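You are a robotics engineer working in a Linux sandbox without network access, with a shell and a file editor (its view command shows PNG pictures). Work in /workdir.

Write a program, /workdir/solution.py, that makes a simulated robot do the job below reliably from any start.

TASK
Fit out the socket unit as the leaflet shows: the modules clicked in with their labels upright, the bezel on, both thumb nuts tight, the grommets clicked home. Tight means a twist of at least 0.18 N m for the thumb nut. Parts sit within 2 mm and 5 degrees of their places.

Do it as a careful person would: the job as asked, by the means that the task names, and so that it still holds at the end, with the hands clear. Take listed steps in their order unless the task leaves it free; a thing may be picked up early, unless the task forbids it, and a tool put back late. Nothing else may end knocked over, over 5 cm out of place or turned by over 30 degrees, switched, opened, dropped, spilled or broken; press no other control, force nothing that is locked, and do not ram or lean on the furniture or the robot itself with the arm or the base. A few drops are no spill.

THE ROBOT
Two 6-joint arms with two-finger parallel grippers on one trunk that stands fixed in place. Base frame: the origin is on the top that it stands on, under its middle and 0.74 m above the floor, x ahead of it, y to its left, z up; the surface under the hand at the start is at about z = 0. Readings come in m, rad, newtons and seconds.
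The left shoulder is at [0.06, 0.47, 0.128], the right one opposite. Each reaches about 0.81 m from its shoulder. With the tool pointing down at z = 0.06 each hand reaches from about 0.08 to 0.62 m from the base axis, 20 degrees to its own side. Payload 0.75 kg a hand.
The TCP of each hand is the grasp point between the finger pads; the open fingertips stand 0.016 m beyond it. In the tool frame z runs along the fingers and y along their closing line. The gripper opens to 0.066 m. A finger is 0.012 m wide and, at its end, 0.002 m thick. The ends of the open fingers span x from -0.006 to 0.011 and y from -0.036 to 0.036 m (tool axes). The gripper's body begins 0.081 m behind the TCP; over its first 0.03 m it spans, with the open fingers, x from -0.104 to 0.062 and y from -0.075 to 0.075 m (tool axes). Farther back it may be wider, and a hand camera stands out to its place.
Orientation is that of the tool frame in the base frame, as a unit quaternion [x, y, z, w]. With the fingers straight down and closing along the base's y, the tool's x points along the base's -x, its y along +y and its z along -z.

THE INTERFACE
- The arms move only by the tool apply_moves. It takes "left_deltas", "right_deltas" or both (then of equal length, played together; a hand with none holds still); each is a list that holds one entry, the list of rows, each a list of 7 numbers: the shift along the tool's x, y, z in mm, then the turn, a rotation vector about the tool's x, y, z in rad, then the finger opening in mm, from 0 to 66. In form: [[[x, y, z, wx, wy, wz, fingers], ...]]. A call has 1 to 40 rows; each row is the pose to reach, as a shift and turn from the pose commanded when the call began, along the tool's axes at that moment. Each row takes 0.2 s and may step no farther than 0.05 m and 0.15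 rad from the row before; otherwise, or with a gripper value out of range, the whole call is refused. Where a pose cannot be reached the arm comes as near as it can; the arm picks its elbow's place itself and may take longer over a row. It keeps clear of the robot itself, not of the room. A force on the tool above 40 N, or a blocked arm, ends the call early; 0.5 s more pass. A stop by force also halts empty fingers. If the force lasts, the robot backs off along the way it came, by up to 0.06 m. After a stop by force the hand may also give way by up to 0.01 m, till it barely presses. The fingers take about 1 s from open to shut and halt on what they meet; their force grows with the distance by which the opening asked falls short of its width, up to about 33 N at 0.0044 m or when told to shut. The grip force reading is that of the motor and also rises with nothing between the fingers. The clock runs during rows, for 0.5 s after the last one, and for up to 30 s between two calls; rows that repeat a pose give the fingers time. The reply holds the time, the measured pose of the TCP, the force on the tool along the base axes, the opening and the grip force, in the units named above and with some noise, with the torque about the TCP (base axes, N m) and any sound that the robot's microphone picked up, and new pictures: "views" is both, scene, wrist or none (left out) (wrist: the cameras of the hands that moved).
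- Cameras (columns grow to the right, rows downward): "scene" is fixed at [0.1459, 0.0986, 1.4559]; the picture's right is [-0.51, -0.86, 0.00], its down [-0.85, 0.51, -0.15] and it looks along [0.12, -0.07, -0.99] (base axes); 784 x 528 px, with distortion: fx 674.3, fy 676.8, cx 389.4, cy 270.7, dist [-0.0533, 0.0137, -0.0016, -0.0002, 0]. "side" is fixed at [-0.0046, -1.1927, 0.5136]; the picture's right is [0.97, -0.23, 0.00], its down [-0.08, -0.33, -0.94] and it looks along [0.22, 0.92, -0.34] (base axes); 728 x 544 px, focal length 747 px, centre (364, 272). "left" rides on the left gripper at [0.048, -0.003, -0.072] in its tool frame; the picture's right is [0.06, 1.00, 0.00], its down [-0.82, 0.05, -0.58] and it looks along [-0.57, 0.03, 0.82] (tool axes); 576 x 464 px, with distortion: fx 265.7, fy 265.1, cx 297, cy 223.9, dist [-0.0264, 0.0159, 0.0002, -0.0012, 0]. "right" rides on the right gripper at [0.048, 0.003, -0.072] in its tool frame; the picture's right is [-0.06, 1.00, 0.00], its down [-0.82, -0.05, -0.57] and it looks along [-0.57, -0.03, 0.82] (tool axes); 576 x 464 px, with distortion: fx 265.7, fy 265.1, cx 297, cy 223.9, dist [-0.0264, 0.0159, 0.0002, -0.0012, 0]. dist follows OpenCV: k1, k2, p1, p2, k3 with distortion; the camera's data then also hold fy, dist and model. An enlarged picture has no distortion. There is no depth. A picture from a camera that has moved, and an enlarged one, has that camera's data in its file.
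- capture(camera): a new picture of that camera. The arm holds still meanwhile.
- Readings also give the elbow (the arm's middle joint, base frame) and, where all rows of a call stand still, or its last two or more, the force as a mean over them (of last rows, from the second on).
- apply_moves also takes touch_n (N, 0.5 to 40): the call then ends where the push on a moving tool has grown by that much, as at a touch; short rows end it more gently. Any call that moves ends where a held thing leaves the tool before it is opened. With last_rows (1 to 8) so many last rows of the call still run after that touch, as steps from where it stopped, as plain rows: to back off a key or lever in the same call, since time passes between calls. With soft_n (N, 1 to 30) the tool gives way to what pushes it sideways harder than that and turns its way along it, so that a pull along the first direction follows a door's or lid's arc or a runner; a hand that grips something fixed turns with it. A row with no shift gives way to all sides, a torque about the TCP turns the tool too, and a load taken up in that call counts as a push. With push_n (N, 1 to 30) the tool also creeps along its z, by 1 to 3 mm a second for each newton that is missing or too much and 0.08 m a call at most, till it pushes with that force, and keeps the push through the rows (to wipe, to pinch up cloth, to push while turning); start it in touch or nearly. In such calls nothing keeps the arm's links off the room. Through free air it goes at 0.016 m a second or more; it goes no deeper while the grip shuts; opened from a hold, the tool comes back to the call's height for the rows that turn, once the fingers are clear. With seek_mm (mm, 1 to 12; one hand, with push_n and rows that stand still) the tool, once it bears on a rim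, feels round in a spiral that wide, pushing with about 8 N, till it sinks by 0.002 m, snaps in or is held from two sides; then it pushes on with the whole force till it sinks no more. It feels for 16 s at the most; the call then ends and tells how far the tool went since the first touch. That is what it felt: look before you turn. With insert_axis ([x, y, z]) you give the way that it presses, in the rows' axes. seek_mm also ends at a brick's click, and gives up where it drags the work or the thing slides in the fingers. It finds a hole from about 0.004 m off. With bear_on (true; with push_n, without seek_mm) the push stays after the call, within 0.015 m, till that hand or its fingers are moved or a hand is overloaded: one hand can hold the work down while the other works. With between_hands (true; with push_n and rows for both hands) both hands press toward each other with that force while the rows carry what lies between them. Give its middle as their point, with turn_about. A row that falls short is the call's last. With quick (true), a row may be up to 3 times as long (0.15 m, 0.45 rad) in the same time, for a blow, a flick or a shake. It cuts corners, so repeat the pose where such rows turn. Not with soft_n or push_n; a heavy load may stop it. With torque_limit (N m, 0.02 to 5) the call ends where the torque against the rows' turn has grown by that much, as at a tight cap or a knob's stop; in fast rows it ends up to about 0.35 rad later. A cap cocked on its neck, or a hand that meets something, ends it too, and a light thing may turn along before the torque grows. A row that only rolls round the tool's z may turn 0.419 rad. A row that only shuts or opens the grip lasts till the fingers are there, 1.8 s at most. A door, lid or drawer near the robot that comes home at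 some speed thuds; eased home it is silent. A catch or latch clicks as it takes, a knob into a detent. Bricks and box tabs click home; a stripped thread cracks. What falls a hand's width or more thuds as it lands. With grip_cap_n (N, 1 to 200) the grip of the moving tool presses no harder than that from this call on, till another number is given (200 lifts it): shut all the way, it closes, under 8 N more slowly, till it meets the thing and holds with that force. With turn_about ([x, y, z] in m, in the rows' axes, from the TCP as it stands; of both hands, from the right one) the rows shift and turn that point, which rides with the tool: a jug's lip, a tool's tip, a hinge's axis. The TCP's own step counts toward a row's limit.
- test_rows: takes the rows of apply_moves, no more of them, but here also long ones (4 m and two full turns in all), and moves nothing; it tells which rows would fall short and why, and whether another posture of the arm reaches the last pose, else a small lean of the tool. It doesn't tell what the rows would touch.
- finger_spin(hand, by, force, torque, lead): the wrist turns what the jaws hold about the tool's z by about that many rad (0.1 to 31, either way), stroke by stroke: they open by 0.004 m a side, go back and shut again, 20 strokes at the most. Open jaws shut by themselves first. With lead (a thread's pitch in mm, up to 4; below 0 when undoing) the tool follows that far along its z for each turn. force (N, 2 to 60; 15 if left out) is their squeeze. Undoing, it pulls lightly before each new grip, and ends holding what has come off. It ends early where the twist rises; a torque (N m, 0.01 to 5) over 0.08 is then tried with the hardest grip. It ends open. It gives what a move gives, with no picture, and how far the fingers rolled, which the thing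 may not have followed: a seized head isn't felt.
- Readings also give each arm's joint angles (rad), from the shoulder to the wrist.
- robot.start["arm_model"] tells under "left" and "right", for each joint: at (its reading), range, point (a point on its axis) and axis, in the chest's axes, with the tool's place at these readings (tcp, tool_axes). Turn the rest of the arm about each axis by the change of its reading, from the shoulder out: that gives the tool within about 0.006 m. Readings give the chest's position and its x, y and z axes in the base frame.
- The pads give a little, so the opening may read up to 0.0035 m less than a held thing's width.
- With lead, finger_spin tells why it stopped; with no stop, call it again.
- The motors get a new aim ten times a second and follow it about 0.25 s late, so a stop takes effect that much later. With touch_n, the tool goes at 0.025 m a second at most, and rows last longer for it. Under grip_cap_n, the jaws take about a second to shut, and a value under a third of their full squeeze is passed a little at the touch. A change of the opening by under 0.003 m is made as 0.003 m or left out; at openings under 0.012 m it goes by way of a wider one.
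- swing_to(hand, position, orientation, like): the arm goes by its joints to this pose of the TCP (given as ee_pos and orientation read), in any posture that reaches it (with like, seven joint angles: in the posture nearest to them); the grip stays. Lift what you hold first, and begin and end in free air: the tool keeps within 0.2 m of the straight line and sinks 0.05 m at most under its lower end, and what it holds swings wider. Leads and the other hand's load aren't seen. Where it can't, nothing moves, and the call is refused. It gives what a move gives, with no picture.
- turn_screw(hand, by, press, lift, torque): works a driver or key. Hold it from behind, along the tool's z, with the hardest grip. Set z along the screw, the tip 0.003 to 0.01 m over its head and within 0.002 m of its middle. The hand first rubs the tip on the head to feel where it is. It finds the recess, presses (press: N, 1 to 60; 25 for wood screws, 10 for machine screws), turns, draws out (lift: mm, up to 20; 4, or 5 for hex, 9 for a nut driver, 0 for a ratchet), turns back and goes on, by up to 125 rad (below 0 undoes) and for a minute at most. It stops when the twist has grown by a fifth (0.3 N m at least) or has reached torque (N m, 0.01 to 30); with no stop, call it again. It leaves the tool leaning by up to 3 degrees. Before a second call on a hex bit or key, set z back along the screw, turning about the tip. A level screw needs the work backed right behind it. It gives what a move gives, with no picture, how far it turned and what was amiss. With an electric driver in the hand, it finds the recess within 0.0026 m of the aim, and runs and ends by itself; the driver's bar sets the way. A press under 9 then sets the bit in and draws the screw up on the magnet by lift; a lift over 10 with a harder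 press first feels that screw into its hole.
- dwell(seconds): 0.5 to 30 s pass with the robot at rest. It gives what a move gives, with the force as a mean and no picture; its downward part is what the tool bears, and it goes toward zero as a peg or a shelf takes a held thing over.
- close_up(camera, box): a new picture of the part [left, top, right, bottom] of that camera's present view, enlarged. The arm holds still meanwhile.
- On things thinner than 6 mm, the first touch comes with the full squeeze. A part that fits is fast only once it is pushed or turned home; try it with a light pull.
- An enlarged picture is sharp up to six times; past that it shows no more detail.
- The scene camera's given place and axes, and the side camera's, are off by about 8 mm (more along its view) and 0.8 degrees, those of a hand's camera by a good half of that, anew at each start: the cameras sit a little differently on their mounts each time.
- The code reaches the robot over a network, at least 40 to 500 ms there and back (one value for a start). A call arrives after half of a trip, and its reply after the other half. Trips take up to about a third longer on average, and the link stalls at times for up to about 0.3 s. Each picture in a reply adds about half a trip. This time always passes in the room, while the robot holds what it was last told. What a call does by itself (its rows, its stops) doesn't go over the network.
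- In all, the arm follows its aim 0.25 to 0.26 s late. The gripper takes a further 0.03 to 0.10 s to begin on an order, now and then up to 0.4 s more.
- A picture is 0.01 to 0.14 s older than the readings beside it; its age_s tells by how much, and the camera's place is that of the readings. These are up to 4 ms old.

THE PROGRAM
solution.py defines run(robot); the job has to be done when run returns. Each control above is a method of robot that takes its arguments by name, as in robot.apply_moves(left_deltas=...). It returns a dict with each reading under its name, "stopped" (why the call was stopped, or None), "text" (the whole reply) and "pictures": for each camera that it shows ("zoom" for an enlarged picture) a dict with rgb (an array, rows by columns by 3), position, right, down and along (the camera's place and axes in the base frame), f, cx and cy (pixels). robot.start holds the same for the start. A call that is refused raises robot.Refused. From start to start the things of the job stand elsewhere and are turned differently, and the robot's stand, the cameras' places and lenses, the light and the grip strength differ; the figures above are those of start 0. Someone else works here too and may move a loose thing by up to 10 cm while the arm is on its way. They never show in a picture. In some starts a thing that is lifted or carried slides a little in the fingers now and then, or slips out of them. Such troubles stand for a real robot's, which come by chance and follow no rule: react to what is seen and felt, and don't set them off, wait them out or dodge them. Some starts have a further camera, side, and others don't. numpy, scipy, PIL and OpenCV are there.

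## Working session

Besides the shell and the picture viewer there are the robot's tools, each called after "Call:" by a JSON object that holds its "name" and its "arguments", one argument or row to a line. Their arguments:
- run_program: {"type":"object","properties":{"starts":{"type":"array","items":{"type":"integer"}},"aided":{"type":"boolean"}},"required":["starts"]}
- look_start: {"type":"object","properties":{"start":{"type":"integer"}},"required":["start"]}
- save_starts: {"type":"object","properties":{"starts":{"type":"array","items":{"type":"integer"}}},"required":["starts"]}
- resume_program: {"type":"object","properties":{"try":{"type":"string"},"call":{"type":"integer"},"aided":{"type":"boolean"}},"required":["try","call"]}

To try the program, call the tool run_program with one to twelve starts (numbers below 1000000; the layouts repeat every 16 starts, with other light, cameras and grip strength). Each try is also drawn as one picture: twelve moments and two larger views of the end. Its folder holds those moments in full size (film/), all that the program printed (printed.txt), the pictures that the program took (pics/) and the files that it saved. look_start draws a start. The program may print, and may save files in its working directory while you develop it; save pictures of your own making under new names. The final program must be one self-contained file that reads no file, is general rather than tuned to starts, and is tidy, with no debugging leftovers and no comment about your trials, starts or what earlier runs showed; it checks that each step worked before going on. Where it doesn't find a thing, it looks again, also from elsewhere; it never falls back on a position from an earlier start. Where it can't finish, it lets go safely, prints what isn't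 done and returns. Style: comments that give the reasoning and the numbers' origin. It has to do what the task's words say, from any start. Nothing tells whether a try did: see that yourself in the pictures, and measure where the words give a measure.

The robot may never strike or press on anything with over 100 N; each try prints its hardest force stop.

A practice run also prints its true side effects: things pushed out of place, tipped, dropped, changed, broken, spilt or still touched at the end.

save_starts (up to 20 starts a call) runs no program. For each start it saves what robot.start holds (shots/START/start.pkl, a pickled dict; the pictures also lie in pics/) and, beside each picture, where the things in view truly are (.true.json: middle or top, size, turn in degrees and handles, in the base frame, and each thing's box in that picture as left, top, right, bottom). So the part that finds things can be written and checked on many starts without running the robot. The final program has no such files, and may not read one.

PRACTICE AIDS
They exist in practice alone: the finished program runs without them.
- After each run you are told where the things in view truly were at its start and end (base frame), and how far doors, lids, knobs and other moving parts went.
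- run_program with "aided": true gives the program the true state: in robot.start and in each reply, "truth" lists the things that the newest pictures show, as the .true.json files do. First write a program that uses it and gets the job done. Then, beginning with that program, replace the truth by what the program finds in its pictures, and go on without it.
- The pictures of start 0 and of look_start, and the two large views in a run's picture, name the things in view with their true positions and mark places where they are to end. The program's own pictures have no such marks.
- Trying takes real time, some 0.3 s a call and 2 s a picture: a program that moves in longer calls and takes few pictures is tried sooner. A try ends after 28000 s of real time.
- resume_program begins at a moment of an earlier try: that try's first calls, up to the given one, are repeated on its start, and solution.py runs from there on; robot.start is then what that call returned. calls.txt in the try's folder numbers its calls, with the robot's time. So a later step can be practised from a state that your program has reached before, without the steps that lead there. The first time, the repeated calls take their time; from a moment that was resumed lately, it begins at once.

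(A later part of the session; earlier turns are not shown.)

```bash
cd /workdir && cat src/d_arm.py src/e_parts.py
```

```text
# ---------------------------------------------------------------- moving an arm

TIPS = np.array([3, 0, 16]) * MM        # the point between the fingertips, in the tool frame
WIDE = 66 * MM                          # the gripper's full opening


# Behind the fingers (tool frame, mm): their rail, the camera, the bracket opposite it, the wrist.
HAND_BODY = [slab(48, 150, -115, -80), slab(32, 40, -110, -62, 46), slab(96, 48, -155, -90, -68),
             drum(80, -230, -110, sides=8)]


def finger_prisms(opening):
    """The two wedge-shaped fingers in the tool frame."""
    finger = np.vstack([slab(55, 24, -62, -44, 2, 15), slab(12, 3, 16, 16, 3, 1.5)[:4]]) + Y * opening / 2
    return [finger, finger * (1, -1, 1)]


class Mishap(Exception):
    """A step didn't go as planned; the part in hand has to be seen to afresh."""


class Arm(Camera):
    """One arm: where its tool truly is, and moves that allow for its sag and friction.

    The true joint angles are the read ones plus offsets, which calibrate() finds. A joint comes to
    rest at aim + sag - band when it was moving up, and at aim + sag + band when it was moving down.
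    """
    STIFFNESS = np.array([43, 265, 227, 35, 50, 10])        # N m a radian, from the readings under load

    def __init__(self, robot, name):
        super().__init__(robot, name)
        self.chain = Chain(robot.start["arm_model"][name], robot.start["chest position"])
        self.offsets = np.zeros(6)
        self.learnt = np.zeros((2, 6))          # what is to be added to the usual sag and band
        self.clicks = 0                         # how many have been heard during its moves
        self.read(robot.start)
        self.mount = self.given_mount = inv(self.pose) @ given_pose(self.first)       # the camera in the tool frame
        self.aim, self.asked = self.q, WIDE
        self.adrift = True                      # whether the commanded pose is known only roughly
        self.load = self.grasp = self.hold = None       # what it holds, how, and its pose in the tool frame

    def read(self, reply):
        T = shift(np.array(reply[self.name + "_ee_pos"], float))
        T[:3, :3] = Rotation.from_quat(reply[self.name + "_orientation"]).as_matrix()
        self.q = self.chain.inverse(T)
        self.opening = reply[self.name + "_gripper_width"]
        self.force = np.array(reply[self.name + "_contact_force"], float)
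        self.twist = -T[:3, 2] @ reply[self.name + "_moment"]       # what resists a clockwise roll
        self.reply, self.clicks = reply, self.clicks + ("snap" in reply["text"])

    @property
    def pose(self):
        return self.chain.pose(self.q + self.offsets)

    def joints(self, T):
        return (self.chain.inverse(T) - self.offsets + np.pi) % (2 * np.pi) - np.pi

    def play(self, q):
        """Sag and band (rad); both grow with the lever that the arm's weight has about each joint."""
        T, points, axes = self.chain.forward(q)
        weights = np.array([[0, 0, 0], [.35, .35, .3], [0, .6, .4], [0, 0, 1], [0, 0, 1], [0, 0, 0]])
        lever = np.cross(weights @ [points[2], points[4], T[:3, 3]] - points, axes)[:, 2]
        usual = np.array([lever * (0, 50, 42, 33, 20, 0), (2.5, 4.5, 3, 3, 3.5, 3.5) + np.abs(lever) * (0, 25, 20, 10, 0, 0)])
        return usual / 1000 + self.learnt

    def learn(self, sense):
        """After a move through free air, the joints that moved tell their sag and their friction."""
        sag, band = self.play(self.q)
        miss = (self.q - (self.aim + sag - sense * band)) * np.abs(sense)
        self.learnt = np.clip(self.learnt + (0.35 * miss, -0.2 * miss * sense), [[-0.012], [-0.003]], [[0.012], [0.005]])

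    def send(self, aims, opening=None, **options):
        """Command these joint angles one after another, in as many rows and calls as that takes."""
        self.asked = self.asked if opening is None else opening
        stops = [self.aim, *aims]
        aims = np.vstack([way_between(a, b) for a, b in zip(stops, stops[1:])])
        for batch in np.array_split(aims, np.ceil(len(aims) / 24)):     # 24 rows turn by less than half a turn
            steps = inv(self.chain.pose(self.aim)) @ self.chain.pose(batch)
            self.play_rows([(*step[:3, 3] / MM, *rotvec(step)) for step in steps], batch[-1], **options)

    def play_rows(self, rows, aim, **options):
        rows = [[float(v) for v in (*row, self.asked / MM)] for row in rows]
        self.note(self.robot.apply_moves(**{self.name + "_deltas": [rows]}, **options), aim)

    def note(self, reply, aim):
        """Take in the reply to a move. After a stop, the robot holds the arm where it has got to."""
        self.read(reply)
        self.aim = aim
        if reply["stopped"]:
            self.lose_aim()
            raise Mishap(f"the {self.name} arm was stopped: {reply['stopped']}")

    def lose_aim(self):
        self.aim, self.adrift = self.q - self.play(self.q)[0], True

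    def roll(self, angle, **options):
        """Turn the wrist alone to that angle, in the long rows that are allowed for this."""
        by = angle - self.aim[5]
        angles = np.linspace(0, by, 2 + int(abs(by) / 0.41))[1:]
        self.play_rows([(0, 0, 0, 0, 0, a) for a in angles], np.r_[self.aim[:5], angle], **options)

    def seek(self):
        """Let the robot feel round for a hole under the load; the height tells whether it found one."""
        with contextlib.suppress(Mishap):
            self.grip(0, rows=2, push_n=6, seek_mm=4, insert_axis=(-self.chain.pose(self.aim)[2, :3]).tolist())
        self.swing(self.q)      # the search may have left the commanded pose a centimetre to the side

    def follow(self, goals, free=True, **options):
        """Lead the joints through these angles; each is aimed past its goal by its friction."""
        last, aims, sense = self.q, [], np.zeros(6)
        for goal in goals:
            moves = np.abs(goal - last) > 0.7e-3
            sense = np.where(moves, np.sign(goal - last), sense)
            last = np.where(moves, goal, last)
            sag, band = self.play(goal)
            aims.append(goal - sag + sense * band)
        self.send(aims, **options)
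        if free and not self.adrift:
            # Sag and friction explain up to 0.02 rad. Near its own body the robot silently cuts a move short.
            if np.abs(self.q - goals[-1]).max() > 0.02: P('   MISS', self.q - goals[-1])
            if np.abs(self.q - goals[-1]).max() > 0.03:
                self.lose_aim()
                raise Mishap(f"the {self.name} arm fell short of its goal")
            self.learn(sense)

    def allows(self, T, opening):
        """Whether the robot lets the tool go to T; it keeps the hand some 30 mm from the arm's own base."""
        if norm((T[:3, 3] - self.chain.shoulder)[:2]) > 0.27:
            return True
        rows, spin = [], np.zeros(3)
        for step in inv(self.chain.pose(self.aim)) @ self.chain.pose(np.linspace(self.aim, self.joints(T), 20)):
            vector = rotvec(step)       # past half a turn, the long way round keeps the rows in step
            spin = min(vector, vector * (1 - 2 * np.pi / (norm(vector) + 1e-9)), key=lambda v: norm(v - spin))
            rows.append([float(v) for v in (*step[:3, 3] / MM, *spin, min(opening, WIDE) / MM)])
        short = re.search(r"fall short: row ([\d, ]+)", self.robot.test_rows(**{self.name + "_deltas": [rows]})["text"])
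        return not short or str(len(rows)) not in short.group(1)

    def line(self, T, step=30 * MM, **options):
        """A straight move of the tool."""
        start = self.pose
        way = gap(start, T)
        count = int(np.ceil(max(norm(way[:3]) / step, norm(way[3:]) / (3.3 * step), 1)))
        goals = np.array([self.joints(nudge(start, way * (k + 1) / count)) for k in range(count)])
        low, high = self.chain.limits.T
        if np.abs(np.diff([self.q, *goals], axis=0)).max() > 1 or (np.clip(goals[-1], low, high) != goals[-1]).any():
            raise Mishap(f"the {self.name} arm's joints don't allow that move")
        self.follow(goals, **options)

    def settle(self, T, within):
        """Correct until it is that close to its place.

        The joints step by 1.5 mrad, which is up to 0.8 mm for the large ones. So the last bit is
        left to the wrist, whose short lever gives fine steps for a tilt too slight to matter.
        """
        for _ in range(6):
            if self.miss(T) < within:
                break
            goal = self.joints(T)
            if self.miss(T) < 2 * MM and abs(gap(self.pose, T)[2]) < 1.5 * MM:
                _, points, axes = self.chain.forward(self.q + self.offsets)
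                corners = carry(self.pose, self.corners())
                levers = np.stack([(np.cross(axes[k], corners - points[k]) * (1, 1, 0.2)).ravel() for k in (3, 4, 5)])
                goal = self.q + np.r_[0, 0, 0, np.linalg.lstsq(levers.T, self.misses(T).ravel(), rcond=None)[0]]
            self.follow([goal])
        return self.miss(T)

    def bear(self, T, force):
        """Push the fingertips straight down with some newtons, the tool being held up at about T.

        A deeper aim alone would also bend the wrist, whose side force jams a part in its hole.
        """
        q = self.joints(T)
        _, points, axes = self.chain.forward(q + self.offsets)
        bend = force * np.cross(carry(T, TIPS) - points, axes)[:, 2] / self.STIFFNESS
        sag, band = self.play(q)
        aim = q - sag + bend + band * np.tanh(bend / band)
        self.send(np.linspace(self.aim, aim, 6)[1:])

    def corners(self):
        """The corners of the load, or else round the fingertips, in the tool frame."""
        return carry(self.hold, self.load.shape.corners) if self.load else cube(TIPS, 0.012)

    def misses(self, T):
        """How far each of them is from where it would be with the tool at T; height matters less."""
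        return (carry(T, self.corners()) - carry(self.pose, self.corners())) * (1, 1, 0.2)

    def miss(self, T):
        return norm(self.misses(T)).max()

    def swing(self, q):
        """A long move by the joints; it also makes the commanded pose known again after a stop."""
        sense = np.sign(q - self.q) * (np.abs(q - self.q) > 0.02)
        sag, band = self.play(q)
        aim = q - sag + sense * band
        T = self.chain.pose(aim)
        self.note(self.robot.swing_to(hand=self.name, position=T[:3, 3].tolist(),
                                      orientation=Rotation.from_matrix(T[:3, :3]).as_quat().tolist(),
                                      like=np.insert(aim * self.chain.sense, 2, 0.0).tolist()), aim)
        self.adrift = False

    def grip(self, opening, rows=1, **options):
        """Set the fingers' opening (m) with the arm at rest."""
        self.send([self.aim] * rows, min(opening, WIDE), **options)

    def holds(self):
        """Whether the shut fingers stand as far apart as the load is wide; the pads give by up to 3.5 mm."""
        return -5 * MM < self.opening - self.grasp.width < 2.5 * MM

    def frame(self, q=None):
        """What the whole picture would take in, now or from another posture, past the open fingers."""
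        T = self.pose if q is None else self.chain.pose(q + self.offsets)
        return View(self.first, T @ self.mount, placed(T, map(planes_of, finger_prisms(WIDE))))

    def view(self, picture):
        """A picture of this hand's camera, placed by the calibrated arm."""
        fingers = placed(self.pose, map(planes_of, finger_prisms(self.opening)))
        view = View(picture, self.pose @ self.mount, fingers, self.gains)
        view.q = self.q
        return view

    def look(self, points=None):
        """The arm creeps on by some 0.4 mm after a move has ended, so it is let rest and read anew."""
        self.read(self.robot.dwell(seconds=0.5))
        return super().look(points)

    def shadow(self):
        """Solids that hold the whole arm with room to spare, for what it may hide."""
        T, joints, _ = self.chain.forward(self.q + self.offsets)
        links = [np.vstack([cube(joints[k], 0.06), cube(joints[k + 1], 0.06)]) for k in (1, 2)]
        hand = carry(T, np.vstack([*HAND_BODY, *finger_prisms(0.07)]) * (1.15, 1.15, 1))
        return [planes_of(corners) for corners in (*links, hand)]


# ---------------------------------------------------------------- the parts (as measured, in mm)

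HOUSING_TOP, CAP, MODULE_HEIGHT = 45 * MM, 9 * MM, 39 * MM
BIG_BAYS = [(x, 23.5) for x in (-46, 0, 46)]
SMALL_BAYS = [(23 * (k - 2.5), -23.5) for k in range(6)]
STUDS = [(-100, -32), (100, -32)]
CABLE_HOLES = [(-100, 26), (100, 26)]


class Grasp:
    """The tool's pose in a part's frame, and the width between the fingers.

    The fingers close along the part's y turned by yaw (or, endwise, along its z), lean about that
    line, and have the middle of their tips at the anchor. Flipped, the hand is turned half round.
    """

    def __init__(self, anchor, width, yaw, lean, flip, endwise=False):
        self.width, self.lean, self.endwise = width * MM, lean, endwise; self.yaw, self.flip = yaw, flip
        self.pose = (shift(np.multiply(anchor, MM)) @ turn(Z * yaw * DEG) @ turn(X * endwise * np.pi / 2)
                     @ turn(Y * lean * DEG) @ DOWN @ turn(Z * flip * np.pi) @ shift(-TIPS))


def grasps_round(widths, depth, height):
    """Grasps from all round a part; widths gives, for each yaw, its width at the top and at the foot."""
    grasps = []
    for yaw, (top, foot) in widths.items():
        for lean, flip in itertools.product((0, 12, 22, 32, 48, 57, 62, 90, 122, 150, 180), (0, 1)):
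            # The lower corner of a leaning fingertip, 6 mm from its middle, keeps to the depth.
            z = -depth + 6 * np.sin(lean * DEG) if lean < 40 else -min(depth - 1, height / 2)
            anchor, width = ((0, 0, z), top) if lean < 110 else ((0, 0, min(8 - height, -height / 3)), foot)
            grasps += [Grasp(anchor, width, yaw, side * lean, flip) for side in (1, -1)[:1 + (0 < lean < 180)]]
    return grasps


class Kind:
    """A shape with its telling colour, the ways it can rest on the table and the ways to hold it.

    rests are poses over the table's origin, upright first. After a turn about its z by the
    period (degrees) its outline is the same, and after one by each of `same` the whole part is.
    entry is how far above its seat it first meets its bay, hole or stud, perch how far above it
    it then comes to rest by its weight, and pushes are the ways to set the fingertips on or round it.
    """

    def __init__(self, shape, colour, tips=(), period=360, same=(0,), grasps=(), lift=0.0,
                 entry=0.0, perch=0.0, pushes=()):
        self.shape, self.colour, self.period, self.grasps = shape, colour, period, list(grasps)
        self.entry, self.perch, self.pushes = entry * MM, perch * MM, pushes
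        self.same = [turn(Z * angle * DEG) for angle in same]
        self.rests = [raised(self.grounded(turn(np.multiply(vector, DEG))), lift) for vector in ((0, 0, 0), *tips)]

    def grounded(self, R):
        """The pose with that turn in which it touches the table, its middle over the origin."""
        x, y, _ = carry(R, self.shape.middle)
        return shift(-x, -y, -carry(R, self.shape.corners)[:, 2].min()) @ R

    def tumbled(self):
        """Many poses in which it may have come to lie after a fall; a large flat thing only tilts."""
        if len(self.rests) == 1:
            return [self.grounded(turn(np.r_[RANDOM.normal(0, 0.1, 2), 0]) @ turn(Z * angle * DEG))
                    for angle in np.arange(0, 360, 0.6)]
        count = 200 if self.period == 1 else 1200       # one of them is within some 12 degrees of any turn
        return [self.grounded(turn(v)) for v in Rotation.from_quat(RANDOM.normal(size=(count, 4))).as_rotvec()]

    def rested(self, T):
        """The nearest pose in which it would truly rest on the table."""
        rest = max(self.rests, key=lambda rest: rest[2, :3] @ T[2, :3])
        M = T[:3, :3] @ rest[:3, :3].T
        x, y, _ = carry(T, self.shape.middle)
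        return shift(x, y, 0) @ turn(Z * np.arctan2(M[1, 0] - M[0, 1], M[0, 0] + M[1, 1])) @ rest

    def askew(self, T):
        """Whether a part leans or lies on something, by more than a camera's errors can make it seem."""
        way = gap(self.rested(T), T)
        return bool(self.grasps) and (abs(way[2]) > 7 * MM or norm(way[3:]) > 6 * DEG)

    def settled(self, T):
        """How it truly lies, if it is seen at T."""
        return T if self.askew(T) else self.rested(T)

    def headings(self, rest, step):
        """That rest at all headings that look different."""
        span = self.period if abs(rest[2, 2]) > 0.9 else 360
        return [turn(Z * angle * DEG) @ rest for angle in np.arange(0, span, step)]


def housing_shape():
    """Its origin is the middle of its top, and y points to the row of big bays."""
    box = slab(250, 124, -45, 0)
    edges = edges_of(box)
    for place in CABLE_HOLES:
        edges += rim(drum(24.5, 0, -0.7, *place, sides=16))
    for place in BIG_BAYS + SMALL_BAYS:
        edges += rim(slab(42.5 if place in BIG_BAYS else 19.5, 41.5, 0, -0.7, *place))
    ends = np.array([(x, y, 0) for x in (-119, -80, 80, 119) for y in (-54, -18, 2, 54)]) * MM
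    holes = np.array([(x, y + 4 * k, 0) for x, y in CABLE_HOLES + SMALL_BAYS for k in (-1, 0, 1)]) * MM
    studs = [drum(6, 0, 20, *place, sides=8) for place in STUDS]
    shape = Shape([box, *studs], edges, [("grey", ends), ("dark", holes)], step=5 * MM)
    shape.solids[0] = planes_of(slab(250, 124, -45, -2))        # so as not to hide the bevelled mouths
    return shape


def pushes_on(opening, yaws):
    return [Grasp((0, 0, 0), opening, yaw, 0, flip) for yaw in yaws for flip in (0, 1)]


def module_kind(width, colour, pushes, marks=(), face=(), same=(0,)):
    """A cap on a body that is 3.3 mm narrower; the origin is the middle of the face."""
    cap, body = slab(width, 44.8, -8.9, 0), slab(width - 3.3, 41.5, -39, -8.9)
    paint = [*face, ("glossy" if face else colour, skin(cap, 5 * MM)), ("glossy", skin(body, 9 * MM))]
    shape = Shape([cap, body], edges_of(cap) + edges_of(body)[4:] + list(marks), paint)
    grasps = grasps_round({0: (44.8, 41.5), 90: (width, width - 3.3)}, 8, 39)
    if width < 30:      # where its sides are hemmed in, a lying one can be fetched out by its face and foot
        grasps += [Grasp((0, 0, -19.5), 39, 0, side * lean, flip, endwise=True)
                   for side in (-1, 1) for lean in (0, 45, 60, 75, 90, 105, 120, 135, 180) for flip in (0, 1)]
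    # Lying on a side, it rests on the cap's edge and the body's foot, 3 degrees from level.
    return Kind(shape, colour, [(0, 87, 0), (87, 0, 0), (180, 0, 0)], 180, same, grasps,
                entry=30, perch=11, pushes=pushes)


def nut_kind():
    body, top = drum(28, -12.2, -1.5), drum(26.2, -14, 0)
    shape = Shape([np.vstack([body, top])], edges_of(body) + rim(top) + rim(drum(6.4, 0, 0, sides=10)),
                  [("brass", skin(body, 5 * MM) * (1, 1, 1.1) + Z * 1.7 * MM)])
    return Kind(shape, "brass", [(0, 90, 0)], 1, range(0, 360, 30),
                grasps_round({0: (28, 28)}, 10, 14), entry=11, perch=6, pushes=pushes_on(38, range(0, 180, 30)))


def grommet_kind():
    flange, top, stem = drum(33.9, -8.2, -1.3), drum(32.2, -1, 0), drum(23.3, -28, -8.2)
    edges = edges_of(flange) + rim(top) + rim(drum(15.5, 0, 0, sides=12)) + rim(drum(23.3, 0, -27))
    shape = Shape([np.vstack([flange, top[24:]]), stem], edges,
                  [("dark", np.vstack([skin(drum(33.9, -8.2, 0), 6 * MM), skin(stem, 8 * MM)]))])
    # It lies at 75 degrees; laid down at 88, which takes a smaller turn from upside down, it tips there.
    return Kind(shape, "dark", [(0, 75, 0), (0, 88, 0), (180, 0, 0)], 1, range(0, 360, 30),
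                grasps_round({0: (33.9, 23.3)}, 8, 28), entry=20, perch=1, pushes=pushes_on(20, range(0, 180, 30)))


def bezel_kind():
    rails = ([slab(260, 21, -8, 0, 0, side * 57.5) for side in (-1, 1)]
             + [slab(60.5, 136, -8, 0, side * 99.75, 0) for side in (-1, 1)])
    edges = edges_of(slab(260, 136, -8, 0)) + edges_of(slab(139, 93.8, -8, 0))
    for hole, stud in zip(CABLE_HOLES, STUDS):
        edges += rim(drum(24.9, 0, 0, *hole, sides=16)) + rim(drum(7, 0, 0, *stud, sides=8))
    # The mirror images of the cable holes are solid, which tells its two ends apart.
    spots = [(x, y, 0) for x in (-121, -80, -40, 0, 40, 80, 121) for y in (-57, 57)]
    spots += [(x + k, -22, 0) for x, _ in CABLE_HOLES for k in (-7, 0, 7)]
    shape = Shape(rails, edges, [("light", np.array(spots) * MM)], step=5 * MM)
    # Only the long rails (21 mm) can be held. Its rest is 14 mm high, and its lowest millimetre is bevelled.
    grasps = [Grasp((x, side * 57.5, -7.3 + 6 * np.sin(abs(lean) * DEG)), 21, 0, lean, flip)
              for x in (0, -20, 20) for side in (-1, 1) for lean in (0, -12, 12, -22, 22, -32, 32) for flip in (0, 1)]
    return Kind(shape, "light", grasps=grasps, lift=15 * MM, entry=19, pushes=pushes_on(WIDE / MM, range(0, 180, 30)))


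def leaflet_shape():
    """A 420 x 297 mm sheet that leans back on a stand; the origin is under the middle of its lower edge."""
    lean = shift(0, 0, LEAFLET_FOOT) @ turn(X * LEAFLET_SLOPE)
    sheet = carry(lean, slab(420, 297, -2, 0, 0, 148.5))
    border = carry(lean, np.array([(x, y, 0) for x in np.linspace(-206, 206, 9) for y in (4, 293)]) * MM)
    shape = Shape([np.vstack([sheet, sheet * (1, 1, 0)])], rim(sheet), [("light", border)], step=8 * MM)
    shape.prisms = [carry(lean, slab(420, 15, -60, 0, 0, y)) for y in range(7, 300, 15)]     # a ramp in steps
    return shape


def carton_shape():
    box = slab(260, 200, -106, 0)
    return Shape([box], edges_of(box) + rim(slab(260, 50, 0, 0))[::2], [("card", skin(box, 40 * MM))], step=8 * MM)


LEAFLET_FOOT, LEAFLET_SLOPE = 8 * MM, 60 * DEG
HOUSING, BEZEL = Kind(housing_shape(), "grey"), bezel_kind()
NUT, GROMMET = nut_kind(), grommet_kind()
LEAFLET, CARTON = Kind(leaflet_shape(), "light"), Kind(carton_shape(), "card", period=180)
REST = Kind(Shape([slab(14, 152, -14, 0, x) for x in (-80, 80)] + [slab(172, 14, -14, 0)],
                  rim(slab(172, 150, 0, 0))), "card")
MAINS = module_kind(45.3, "light", pushes_on(20, range(0, 180, 30)), rim(drum(38, 0, 0)), same=(0, 180))
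# The fingers pass the switch's rocker, which mustn't be pressed, by 4 mm on either side.
SWITCH = module_kind(45.3, "red", pushes_on(37.5, [90]), rim(slab(29.5, 21.4, 0, 0, 0, -5.2)),
                     [("red", np.array([(x, y, 0) for x in (-10, -3, 3, 10) for y in (-12, -8, -3, 2)]) * MM)])
SWITCH.period = 360
LABELLED = {"green": "charging", "orange": "laptop", "purple": "video",
            "blue": "blue network", "yellow": "yellow network", "pink": "audio"}


class Thing:
    """One thing of the job: where it is known to be, and where it belongs in the housing's frame."""

    def __init__(self, name, kind, place=None, top=0.0):
        self.name, self.kind, self.shape, self.place = name, kind, kind.shape, place
        self.seat = None if place is None else shift(*np.multiply(place, MM), top)
        self.pose = None            # None while it has to be looked for
        self.last = np.array([0.3, 0, 0])       # where it was when it got lost; at first, the table's middle
        self.lift = None            # once it has been put into its place: how far it stands over its seat
        self.clicked = self.fitted = False
        self.watched = False        # whether the scene camera has seen it where it is
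        self.read = False           # whether its face has told which way round it is
        self.tried = collections.Counter()      # for an arm and a grasp, what their failures add to their cost

    def solids(self):
        return placed(self.pose, self.shape.solids)

    def middle(self):
        return carry(self.pose, self.shape.middle)

    def lose(self, where=None):
        self.last = self.middle() if where is None else where
        self.pose, self.read, self.watched = None, False, False

    def around(self, margin, pose=None):
        """Points that enclose it with a margin, for an enlarged picture."""
        corners = carry(self.pose if pose is None else pose, self.shape.corners)
        return np.vstack([corners + step for step in cube(0, margin)])


def parts_list():
    """The parts in the order of the leaflet's steps; every label is to be on the side of the big bays."""
    return ([Thing("first mains module", MAINS, BIG_BAYS[0], CAP),
             Thing("second mains module", MAINS, BIG_BAYS[1], CAP),
             Thing("switch module", SWITCH, BIG_BAYS[2], CAP)]
            + [Thing(name + " module", module_kind(22.3, colour, pushes_on(28, [0])), bay, CAP)
               for (colour, name), bay in zip(LABELLED.items(), SMALL_BAYS)]
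            + [Thing("bezel", BEZEL, (0, 0), 9 * MM)]
            + [Thing(name + " thumb nut", NUT, stud, 23 * MM) for name, stud in zip(("first", "second"), STUDS)]
            + [Thing(name + " grommet", GROMMET, hole, 17 * MM)
               for name, hole in zip(("first", "second"), CABLE_HOLES)])
```

```bash
cd /workdir && cat src/f_cal.py src/g_bench.py
```

```text
# ---------------------------------------------------------------- room to move

# The robot's own stand, measured in its pictures: the foot and the leaning pole, and the arms' bases.
STAND = ([drum(102, 0, 38), drum(74, 0, 95, -8)]
         + [drum(46, 0, z + 40, -0.36 * (z - 50), sides=12) for z in range(90, 500, 20)]
         + [prism for y in (-470, 470)
            for prism in (drum(205, 0, 20, 60, y), drum(135, 0, 85, 60, y), drum(110, 0, 180, 60, y))])


class Relief:
    """How high a point has to be, over each millimetre of the table, to keep clear of all obstacles."""
    MARGINS = (2, 3, 7, 12, 24)     # mm: at a pinch; for fingertips, fingers, the hand's body; with room to spare
    CORNER, SIZE = np.array([-400, -800]), (1300, 1600)

    def __init__(self, prisms, left, right):
        self.maps = np.empty((len(self.MARGINS), *self.SIZE), np.int16)
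        prisms = sorted((p / MM for p in prisms), key=lambda p: p[:, 2].max())
        for heights, margin in zip(self.maps, self.MARGINS):
            heights[:] = min(margin, 9)
            for prism in prisms:
                foot = cv2.convexHull(np.round(prism[:, :2] - self.CORNER)[:, ::-1].astype(np.int32))
                top = int(prism[:, 2].max()) + margin
                cv2.fillConvexPoly(heights, foot, top)
                cv2.polylines(heights, [foot], True, top, 2 * margin)
        self.maps[:, :, :int(right / MM) - self.CORNER[1]] = 2000
        self.maps[:, :, int(left / MM) - self.CORNER[1]:] = 2000

    def heights(self, x, y, ranks):
        """All in millimetres; ranks tell which of the margins to keep."""
        row, column = (np.clip(v - corner + 0.5, 0, size - 1).astype(np.int32)
                       for v, corner, size in zip((x, y), self.CORNER, self.SIZE))
        return self.maps[ranks, row, column]

    def spare(self, poses, points, ranks):
        """For each pose, the least height (m) to spare under points that ride with it."""
        world = (np.float32(poses[:, :3, :3] / MM) @ np.float32(points.T)) + np.float32(poses[:, :3, 3:] / MM)
        return (world[:, 2] - self.heights(world[:, 0], world[:, 1], ranks)).min(axis=1) * MM

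    def drape(self, points):
        """Points over the table, each lifted by the height of what stands under it."""
        heights = self.heights(points[..., 0] / MM, points[..., 1] / MM, 0) - self.MARGINS[0]
        return points + heights[..., None] * Z * MM


@functools.cache
def hand_points(opening):
    """Points all over the hand (opening in mm), and which of the margins each has to keep."""
    fingers = []
    for prism in finger_prisms(opening * MM):
        base, tip = prism[4:8], prism[8:]
        for share in (0, 0.08, 0.18, 0.3, 0.45, 0.6, 0.8, 1):
            ring = tip + (base - tip) * share
            fingers += [*ring, *(ring + np.roll(ring, 1, axis=0)) / 2]
    body = np.vstack([outline(prism, 18 * MM) for prism in HAND_BODY[:3]] + [HAND_BODY[3]])
    body = body[(body[:, 2] > -0.1) | (np.abs(body[:, 0]) > 0.03) | (np.abs(body[:, 1]) > 0.07)]
    points = np.vstack([fingers, body])
    return points, 1 + np.digitize(-points[:, 2], (0.0, 0.055))


def reachable(arm, q):
    """Whether joint angles keep clear of the limits, of a stretched elbow and of a straight wrist."""
    low, high = arm.chain.limits.T
    return (((q > low + 0.05) & (q < high - 0.05)).all(axis=-1)
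            & (q[..., 2] > 0.5) & (q[..., 2] < 2.98) & (q[..., 4] > 0.3) & (np.abs(q[..., 3]) < 2.0))


# ---------------------------------------------------------------- calibration

# What the robot's description leads one to expect of six joint offsets and of the camera's mount.
USUAL_ERRORS = np.array([.02, .007, .007, .05, .04, .06, .004, .004, .006, .007, .007, .007])


def lookouts(arm, target, relief, count, steepness):
    """Of so many random postures whose camera looks at a point, those that the arm can take."""
    poses = []
    for _ in range(count):
        R = turn(np.r_[RANDOM.normal(0, 0.35, 2), 0]) @ turn(Z * RANDOM.uniform(-np.pi, np.pi)) @ DOWN
        # The fingers hide the picture's lower part, so the point is put above its middle.
        sight = np.array([RANDOM.uniform(-0.35, -0.1), RANDOM.uniform(-0.3, 0.3), 1]) * RANDOM.uniform(0.2, 0.27)
        if -(R[:3, :3] @ sight)[2] > steepness * norm(sight):
            poses.append(shift(target - R[:3, :3] @ (arm.mount[:3, 3] + sight)) @ R)
    poses = np.array(poses)
    q = arm.joints(poses)
    return q[reachable(arm, q) & (np.abs(q[:, 3]) < 1.3) & (relief.spare(poses, hand_points(66)[0], -1) > 0.02)]


def viewpoints(arm, housing, relief, count):
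    """Postures from which pictures of the housing tell the most about the arm's errors."""
    q = lookouts(arm, housing[:3, 3], relief, 2500, 0.82)       # from lower down, bevels falsify its edges
    T, points, axes = arm.chain.forward(q)
    # How the housing seems to move with each error, in units of what a picture resolves.
    eye, axes_of_tool = (T @ arm.mount)[:, None, :3, 3], np.swapaxes(T[:, :3, :3], 1, 2)
    effects = np.concatenate([np.concatenate(pair, axis=2) for pair in (
        (np.cross(axes, housing[:3, 3] - points), axes), (axes_of_tool, 0 * axes_of_tool),
        (np.cross(axes_of_tool, housing[:3, 3] - eye), axes_of_tool))], axis=1)
    effects = np.concatenate([effects * USUAL_ERRORS[:, None], np.tile(0.03 * np.eye(6)[[0, 1, 5]], (len(q), 1, 1))], axis=1)
    effects /= (4e-4, 4e-4, 6e-4, 5e-3, 5e-3, 2e-3)
    gains, known, chosen = effects @ np.swapaxes(effects, 1, 2), np.eye(15), []
    for _ in range(count):
        worth = np.linalg.slogdet(known + gains)[1]
        worth[chosen] = 0
        chosen.append(int(worth.argmax()))
        known = known + gains[chosen[-1]]
    return sorted(q[chosen], key=lambda joints: joints[5])


def sight_housing(view, shape, housing, sure):
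    """The housing in a hand's picture; before any calibration it may seem 50 mm and 8 degrees off."""
    turns, radius = ((-2, 0, 2), 0.025) if sure else (np.arange(-12, 13, 2), 0.07)
    found = search(view, shape, [housing @ turn(Z * a * DEG) for a in turns], radius, scale=700)
    fits = []
    for _, T in found[:1 if sure else 3]:
        # The bays' edges lie close together, so the coarse rounds start from several distances.
        for depth in (0,) if sure else (-0.012, 0, 0.012):
            start = shift(depth * view.pose[:3, 2]) @ T
            fits.append(refine([view], shape, start, doubt([10] * 3, [4] * 3),
                               widths=np.array([4, 3, 2, 1.2, 0.6, 0.3, 0.2]) * MM))
    return max(fits, key=lambda fit: fit.support, default=Fit(housing))


def solve_calibration(sightings, housing):
    """Joint offsets and camera mounts under which all sightings agree on one level housing.

    sightings holds, for each arm, a list of views with the housing's fit in the camera's frame.
    Gives the housing's pose, and for each arm how badly each sighting agrees (1 is usual).
    """
    arms = [arm for arm in sightings if sightings[arm]]
    floor = doubt([0.3] * 3, [0.12] * 3)
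    weights = {arm: np.array([np.linalg.cholesky(np.linalg.inv(np.linalg.inv(fit.information) + floor)).T
                              for _, fit in sightings[arm]]) for arm in arms}

    def unpack(x):
        return nudge(housing, np.r_[x[:2], 0, 0, 0, x[2]]), x[3:].reshape(-1, 12)

    def misses(arm, error, pose):
        q = np.array([view.q for view, _ in sightings[arm]])
        seen = np.array([fit.pose for _, fit in sightings[arm]])
        found = arm.chain.pose(q + error[:6]) @ nudge(arm.given_mount, error[6:]) @ seen
        turns = Rotation.from_matrix(found[:, :3, :3] @ pose[:3, :3].T).as_rotvec()
        return np.einsum("nij,nj->ni", weights[arm], np.c_[found[:, :3, 3] - pose[:3, 3], turns])

    def residual(x):
        pose, errors = unpack(x)
        return np.concatenate([x[:3] / (0.02, 0.02, 0.03), (errors / USUAL_ERRORS).ravel(),
                               *(misses(arm, error, pose).ravel() for arm, error in zip(arms, errors))])

    pose, errors = unpack(least_squares(residual, 3 + 12 * len(arms), rounds=6))
    for arm, error in zip(arms, errors):
        arm.offsets, arm.mount = error[:6], nudge(arm.given_mount, error[6:])
    return pose, {arm: norm(misses(arm, error, pose)) / np.sqrt(6) for arm, error in zip(arms, errors)}


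# ---------------------------------------------------------------- finding things

LOW = 14 * MM       # about the height of a loose part's middle
NEAR = 0.6          # the hands' cameras see things from nearer than this, the scene camera from farther
SCORE = operator.itemgetter(0)
TABLE = np.stack(np.meshgrid(np.arange(-0.1, 0.68, 0.004), np.arange(-0.68, 0.68, 0.004), [LOW],
                             indexing="ij"), axis=-1)[:, :, 0]
SURE = 0.53         # a fit's rating is above 0.6 on the thing itself, and below 0.4 on others


def likely_places(view, kind, ground, others):
    """Places on a grid that stand out by the kind's colour, the likeliest first."""
    colours = sample(view.rgb, view.project(ground))
    share, wood = (colour_map(colours, name) * (view.margin(ground) > 0) for name in (kind.colour, "wood"))
    # What is on the table has wood round it, unless it lies on one of the low things there.
    backing = np.maximum(2 * cv2.blur(wood, (25, 25)), ground[..., 2] > 0.02) * (ground[..., 2] < 0.09)
    response = (cv2.blur(share, (5, 5)) - cv2.blur(share, (21, 21))) * np.minimum(backing, 1)
    places = []
    for _ in range(60):
        row, column = np.unravel_index(response.argmax(), response.shape)
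        if response[row, column] < 0.08 or len(places) == 5:
            break
        clear = view.clear(ground[row, column][None], [*view.blockers, *others], -5 * MM)[0]
        places += [ground[row, column]] if clear else []
        cv2.circle(response, (int(column), int(row)), 8 if clear else 4, 0, -1)
    return places


def fit_near(view, thing, poses, radius, others, tries=3):
    """The best fit of a thing near one of these poses: its rating and its pose."""
    shape = thing.shape
    size = norm(shape.corners - shape.middle).max()
    middle = carry(poses[0], shape.middle)
    scale, small, near = np.clip(60 / size, 600, 1800), size < 0.05, view.depth(middle) < NEAR
    alone = small and middle[2] < 0.04
    others = [planes for planes in others if view.hides(planes, middle, size + radius)]
    found = [T for _, T in search(view, shape, poses, radius, others, scale, alone)[:tries]]
    # Edges that lie close together can be mixed up, so narrower rounds from other distances follow.
    starts = [(T, 2) for T in found] + [(shift(depth * MM * view.pose[:3, 2]) @ T, 1)
                                        for T in found[:1] for depth in (0, -3, 3)]
    best = (0.0, poses[0])
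    for k, (T, width) in enumerate(starts):
        if k >= len(found) and not 0.35 < best[0] < 0.75:
            break
        if near and thing.kind.askew(T):
            fit = refine([view], shape, T, doubt([8] * 3, [15] * 3), None, others, np.geomspace(2 * width, 0.2, 9) * MM)
        else:
            # It rests on the table, so only a camera's errors make it seem tilted or at another height.
            # From afar, the size of a small thing tells next to nothing about its height.
            tilt, rise = 0.2 if small else 0.6, 0.2 if small and not near else 3
            fit = refine([view], shape, T, doubt([5, 5, rise], [tilt, tilt, 5]), thing.kind.rested(T), others,
                         np.geomspace(width, 0.2, 5) * MM)
        best = max(best, (rating(view, shape, fit, others, scale, alone), fit.pose), key=SCORE)
    return best


def fit_lying(view, thing, place, others):
    """A part near a place of the grid, in any of its ways to rest or, seen from close by, askew."""
    kind, best = thing.kind, (0.0, None)
    for rest in kind.rests if place[2] < 0.02 else ():
        poses = [shift(*place[:2], 0) @ T for T in kind.headings(rest, 10)]
        best = max(best, fit_near(view, thing, poses, 0.028, others), key=SCORE)
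    if best[0] < 0.68 and view.depth(place) < NEAR:
        # With so many poses to choose from, a wrong one fits better too.
        score, pose = fit_near(view, thing, [shift(place - Z * LOW) @ T for T in kind.tumbled()], 0.02, others, 8)
        best = max(best, (score - 0.08, pose), key=SCORE)
    return best


def swivelled(thing, pose, angles):
    """A pose turned by each of some angles (degrees) about the upright through the thing's middle."""
    middle = carry(pose, thing.shape.middle)
    return [shift(middle) @ turn(Z * a * DEG) @ shift(-middle) @ pose for a in angles]


def fit_anywhere(view, thing, middle, radius, others=()):
    """A large thing, looked for at all headings within a radius of a point."""
    poses = [shift(*middle, 0) @ T for T in thing.kind.headings(thing.kind.rests[0], 5)]
    poses = [T for T in poses if view.shows(thing.shape, T, thing.shape.points).sum() > 0.3 * len(thing.shape.points)]
    found = search(view, thing.shape, poses, radius, scale=300) if poses else []
    return max((fit_near(view, thing, swivelled(thing, T, (0, -3, 3)), 0.025, others) for _, T in found[:4]),
               key=SCORE, default=(0.0, None))


class Bench:
    """What is known of the table, and the moves and looks that keep it up to date."""

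    def __init__(self, robot):
        self.robot = robot
        self.scene = Camera(robot, "scene")
        self.arms = [Arm(robot, "left"), Arm(robot, "right")]
        self.housing = Thing("housing", HOUSING)
        self.parts = parts_list()
        self.bezel = next(part for part in self.parts if part.kind is BEZEL)
        self.scenery = []
        self.ends = [0.55, -0.55]

    def loose(self):
        """The things that lie on the table by themselves."""
        held = [arm.load for arm in self.arms]
        return [self.housing] + [part for part in self.parts if part.lift is None and part not in held]

    def known(self, but=None):
        return [thing for thing in self.loose() + self.scenery if thing.pose is not None and thing is not but]

    def solids(self, but=None):
        return [planes for thing in self.known(but) for planes in thing.solids()]

    def assembly(self, but=None):
        """The shape of the housing with all that has been put into it."""
        shape = HOUSING.shape
        for part in self.parts:
            if part.lift is not None and part is not but:
                shape = shape.joined(part.shape, raised(part.seat, part.lift), painted=part is self.bezel)
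        return shape

    def relief(self, but=None):
        prisms = [carry(thing.pose, prism) for thing in self.known(but) for prism in thing.shape.prisms]
        # Walls may stand at the table's ends, so the hands stay near the span of the shoulders and the parts.
        ys = [thing.middle()[1] for thing in self.loose() if thing.pose is not None]
        self.ends = max([self.ends[0]] + [y + 0.1 for y in ys]), min([self.ends[1]] + [y - 0.1 for y in ys])
        return Relief(STAND + prisms, *self.ends)

    # ------------------------------------------------------------ travel

    def travel(self, arm, T):
        """Take the tool to T by the lowest of several ways that clears everything, load included."""
        for other in self.arms:
            if other is not arm:
                self.park(other)
        self.route(arm, arm.joints(T))

    def route(self, arm, goal):
        if arm.adrift:
            arm.swing(arm.q)
        relief = self.relief()
        points, ranks = hand_points(round(max(arm.opening, arm.asked) / MM))
        if arm.load:
            load = carry(arm.hold, np.vstack([outline(prism, 12 * MM) for prism in arm.load.shape.prisms]))
            points, ranks = np.vstack([points, load]), np.r_[ranks, np.full(len(load), 2)]

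        def lifted(q, height):
            T = raised(arm.chain.pose(q + arm.offsets), height)
            for _ in range(12):         # higher up the reach is shorter, so draw in till it is enough
                if reachable(arm, arm.joints(T)):
                    return arm.joints(T)
                T[:2, 3] += (hub[:2, 3] - T[:2, 3]) * 0.15
            return q

        hub = shift(0.3, 0.5 * arm.chain.shoulder[1], 0.22) @ DOWN
        ways = [[]] + [[lifted(arm.q, h), lifted(goal, h)] for h in (0.03, 0.06, 0.1, 0.16)]
        # A turn of the wrist that sweeps too near something is made over the middle of the arm's own side.
        ways += [[way[0], *(np.r_[arm.joints(hub)[:5], q[5]] for q in way), way[1]] for way in ways[2:]]
        best = None
        for way in ways:
            stops = [arm.q, *way, goal]
            legs = [way_between(a, b) for a, b in zip(stops, stops[1:])]
            path = np.vstack(legs)
            poses = arm.chain.pose(np.stack([(np.vstack([arm.q, path[:-1]]) + path) / 2, path], axis=1) + arm.offsets)
            # Near its ends and straight above them a way may be tight; between, it has to keep wide margins.
            ends = np.minimum(norm(path - arm.q), norm(path - goal)) < 0.12
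            if way:
                ends[:len(legs[0])] = ends[-len(legs[-1]):] = True
            spare = min(relief.spare(poses[chosen].reshape(-1, 4, 4), points, margins).min(initial=1)
                        for chosen, margins in ((ends, 0), (~ends, ranks + 1)))
            if best is None or spare > best[0]:
                best = (spare, path)
            if spare > 0.008:
                break
        if best[0] < -0.02:
            raise Mishap(f"the {arm.name} arm has no clear way")
        arm.follow(best[1])

    def parking(self, arm):
        """High over its own base, an arm hides nothing and is out of the other one's way."""
        return arm.joints(shift(0.21, 0.96 * arm.chain.shoulder[1], 0.33) @ DOWN)

    def park(self, arm):
        if norm(arm.q - self.parking(arm)) > 0.2:
            self.route(arm, self.parking(arm))

    # ------------------------------------------------------------ looking

    def overview(self, points=None):
        view = self.scene.look(points)
        view.blockers = [planes for arm in self.arms for planes in arm.shadow()]
        return view

    def spot(self, thing, wide, look, ground=TABLE):
        """Look for a thing in a wide view, and check the likeliest places in enlarged ones."""
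        others = self.solids(thing)
        if thing.kind in (HOUSING, BEZEL):
            score, pose = fit_anywhere(wide, thing, (0.28, 0.0), 0.38)
            if score > SURE - 0.05:
                score, pose = fit_near(look(thing.around(0.02, pose)), thing, [pose], 0.01, others)
            thing.pose = pose if score > SURE else None
            return
        for place in likely_places(wide, thing.kind, ground, others + list(map(planes_of, STAND))):
            score, pose = fit_lying(look(cube(place, 0.045)), thing, place, others)
            if score > SURE:
                thing.pose = pose
                return

    def hunt(self, thing):
        """Look with the hands' cameras: first round where it was last, and where the scene camera can't see."""
        relief, solids = self.relief(), self.solids() + list(map(planes_of, STAND))
        ground = relief.drape(TABLE)
        points = ground[::3, ::3].reshape(-1, 3)
        points = points[(points[:, 2] < 0.09) & (points[:, 0] > -0.03)]
        shades = solids + [planes for arm in self.arms for planes in arm.shadow()]
        hidden = ~self.scene.frame().clear(points, shades, -12 * MM)
        hopes = (0.3 + hidden) / (1 + (norm((points - thing.last)[:, :2]) / 0.07) ** 3)
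        for _ in range(16):
            target = points[hopes.argmax()]
            near = np.flatnonzero(norm(points - target) < 0.16)
            options = [(arm, q) for arm in self.arms if not arm.load
                       for q in lookouts(arm, target, relief, 300, 0.6)[:15]]
            seen = [near[arm.frame(q).open_to(points[near], solids)] for arm, q in options]
            hopes[norm(points - target) < 0.02] *= 0.3
            if options:
                k = np.argmax([hopes[indices].sum() for indices in seen])
                (arm, q), hopes[seen[k]] = options[k], 0.15 * hopes[seen[k]]
                with contextlib.suppress(Mishap):
                    arm.asked = WIDE
                    self.travel(arm, arm.chain.pose(q + arm.offsets))
                    self.spot(thing, arm.look(), arm.look, ground)
            if thing.pose is not None:
                return

    def find(self, needed):
        """Look from above for all things whose places aren't known, and hunt for those that are needed."""
        # Large things come first and dark ones last, when the modules' dark bodies are accounted for.
        missing = sorted((thing for thing in self.loose() if thing.pose is None),
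                         key=lambda thing: (thing.kind not in (HOUSING, BEZEL), thing.kind.colour == "dark"))
        if missing:
            for arm in self.arms:
                self.park(arm)
            wide = self.overview()
            for thing in missing:
                self.spot(thing, wide, self.overview)
                thing.watched = thing.pose is not None
        for thing in missing:
            if thing.pose is None and thing in needed:
                self.hunt(thing)

    def undisturbed(self):
        """Whether all that the scene camera can see is still in its place; what isn't counts as lost."""
        wide, calm = self.overview(), True
        for thing in self.loose():
            if not thing.watched:
                continue
            shape, others = thing.shape, self.solids(thing)
            around = carry(thing.pose, (shape.points - shape.middle) * 1.3 + shape.middle)
            if wide.open_to(around).mean() < 0.9:
                continue
            if fit_near(wide, thing, [thing.pose], 0.012, others)[0] < SURE:
                view = self.overview(thing.around(0.02))
                if fit_near(view, thing, swivelled(thing, thing.pose, (0, -5, 5)), 0.012, others)[0] < SURE - 0.05:
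                    thing.lose()
                    calm = False
        return calm

    # ------------------------------------------------------------ getting ready

    def survey(self):
        """Find the housing and what stands round the work, calibrate on the housing, find the parts."""
        for arm in self.arms:
            arm.swing(self.parking(arm))
        wide = self.overview()
        self.spot(self.housing, wide, self.overview)
        if self.housing.pose is None:
            raise Mishap("the housing wasn't found")
        self.map_scenery(wide)
        self.calibrate()
        # The scene camera's error is what makes the housing seem to be elsewhere.
        view = self.overview(self.housing.around(0.04))
        lever = np.eye(6)
        lever[:3, 3:] = np.cross(np.eye(3), self.housing.pose[:3, 3] - view.pose[:3, 3]).T
        _, pose = fit_near(view, self.housing, swivelled(self.housing, self.housing.pose, (0, -2, 2)), 0.04, ())
        seen = refine([view], HOUSING.shape, pose, lever @ doubt([8, 8, 12], [0.6] * 3) @ lever.T, self.housing.pose)
        self.scene.fix = self.housing.pose @ inv(seen.pose)
        self.map_scenery(self.overview())
        self.housing.watched = True
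        self.find(self.parts)
        if self.bezel.pose is not None:
            self.scenery.append(Thing("bezel rest", REST))
            self.scenery[-1].pose = level(self.bezel.pose, 14 * MM)

    def map_scenery(self, wide):
        """The leaflet and the two cartons along the table's far side."""
        self.scenery = []
        for kind, middle in ((LEAFLET, (0.62, 0.0)), (CARTON, (0.62, 0.4)), (CARTON, (0.62, -0.4))):
            thing = Thing("scenery", kind)
            score, thing.pose = fit_anywhere(wide, thing, middle, 0.25)
            self.scenery += [thing] if score > 0.45 else []

    def calibrate(self):
        """The hands truly lie up to 7 degrees from where they are read; the housing serves as a gauge."""
        sightings = {arm: [] for arm in self.arms}
        shape, housing = HOUSING.shape, level(self.housing.pose, HOUSING_TOP)

        def sight(arm, view, sure):
            fit = sight_housing(view, shape, housing, sure)
            fit.pose = inv(view.pose) @ fit.pose
            return [(view, fit)] if fit.support > 0.45 else []

        for arm in self.arms:
            for q in viewpoints(arm, housing, self.relief(), 9):
                sure = len(sightings[arm]) > 1
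                with contextlib.suppress(Mishap):       # a picture from near there does as well
                    self.travel(arm, arm.chain.pose(q + arm.offsets))
                sightings[arm] += sight(arm, arm.look(carry(housing, shape.corners * 1.1) if sure else None), sure)
                if sightings[arm]:
                    housing, _ = solve_calibration(sightings, housing)
            self.park(arm)
        # The first pictures were read with poor knowledge, so all are read again, and odd ones left out.
        for arm in self.arms:
            views, sightings[arm] = [view for view, _ in sightings[arm]], []
            for view in views:
                view.pose = arm.chain.pose(view.q + arm.offsets) @ arm.mount
                view.blockers = placed(view.pose @ inv(arm.mount), map(planes_of, finger_prisms(arm.opening)))
                sightings[arm] += sight(arm, view, True)
        housing, misses = solve_calibration(sightings, housing)
        sightings = {arm: [s for s, miss in zip(sightings[arm], misses[arm]) if miss < 2.5] for arm in self.arms}
        self.housing.pose, misses = solve_calibration(sightings, housing)
        self.misses = misses
```

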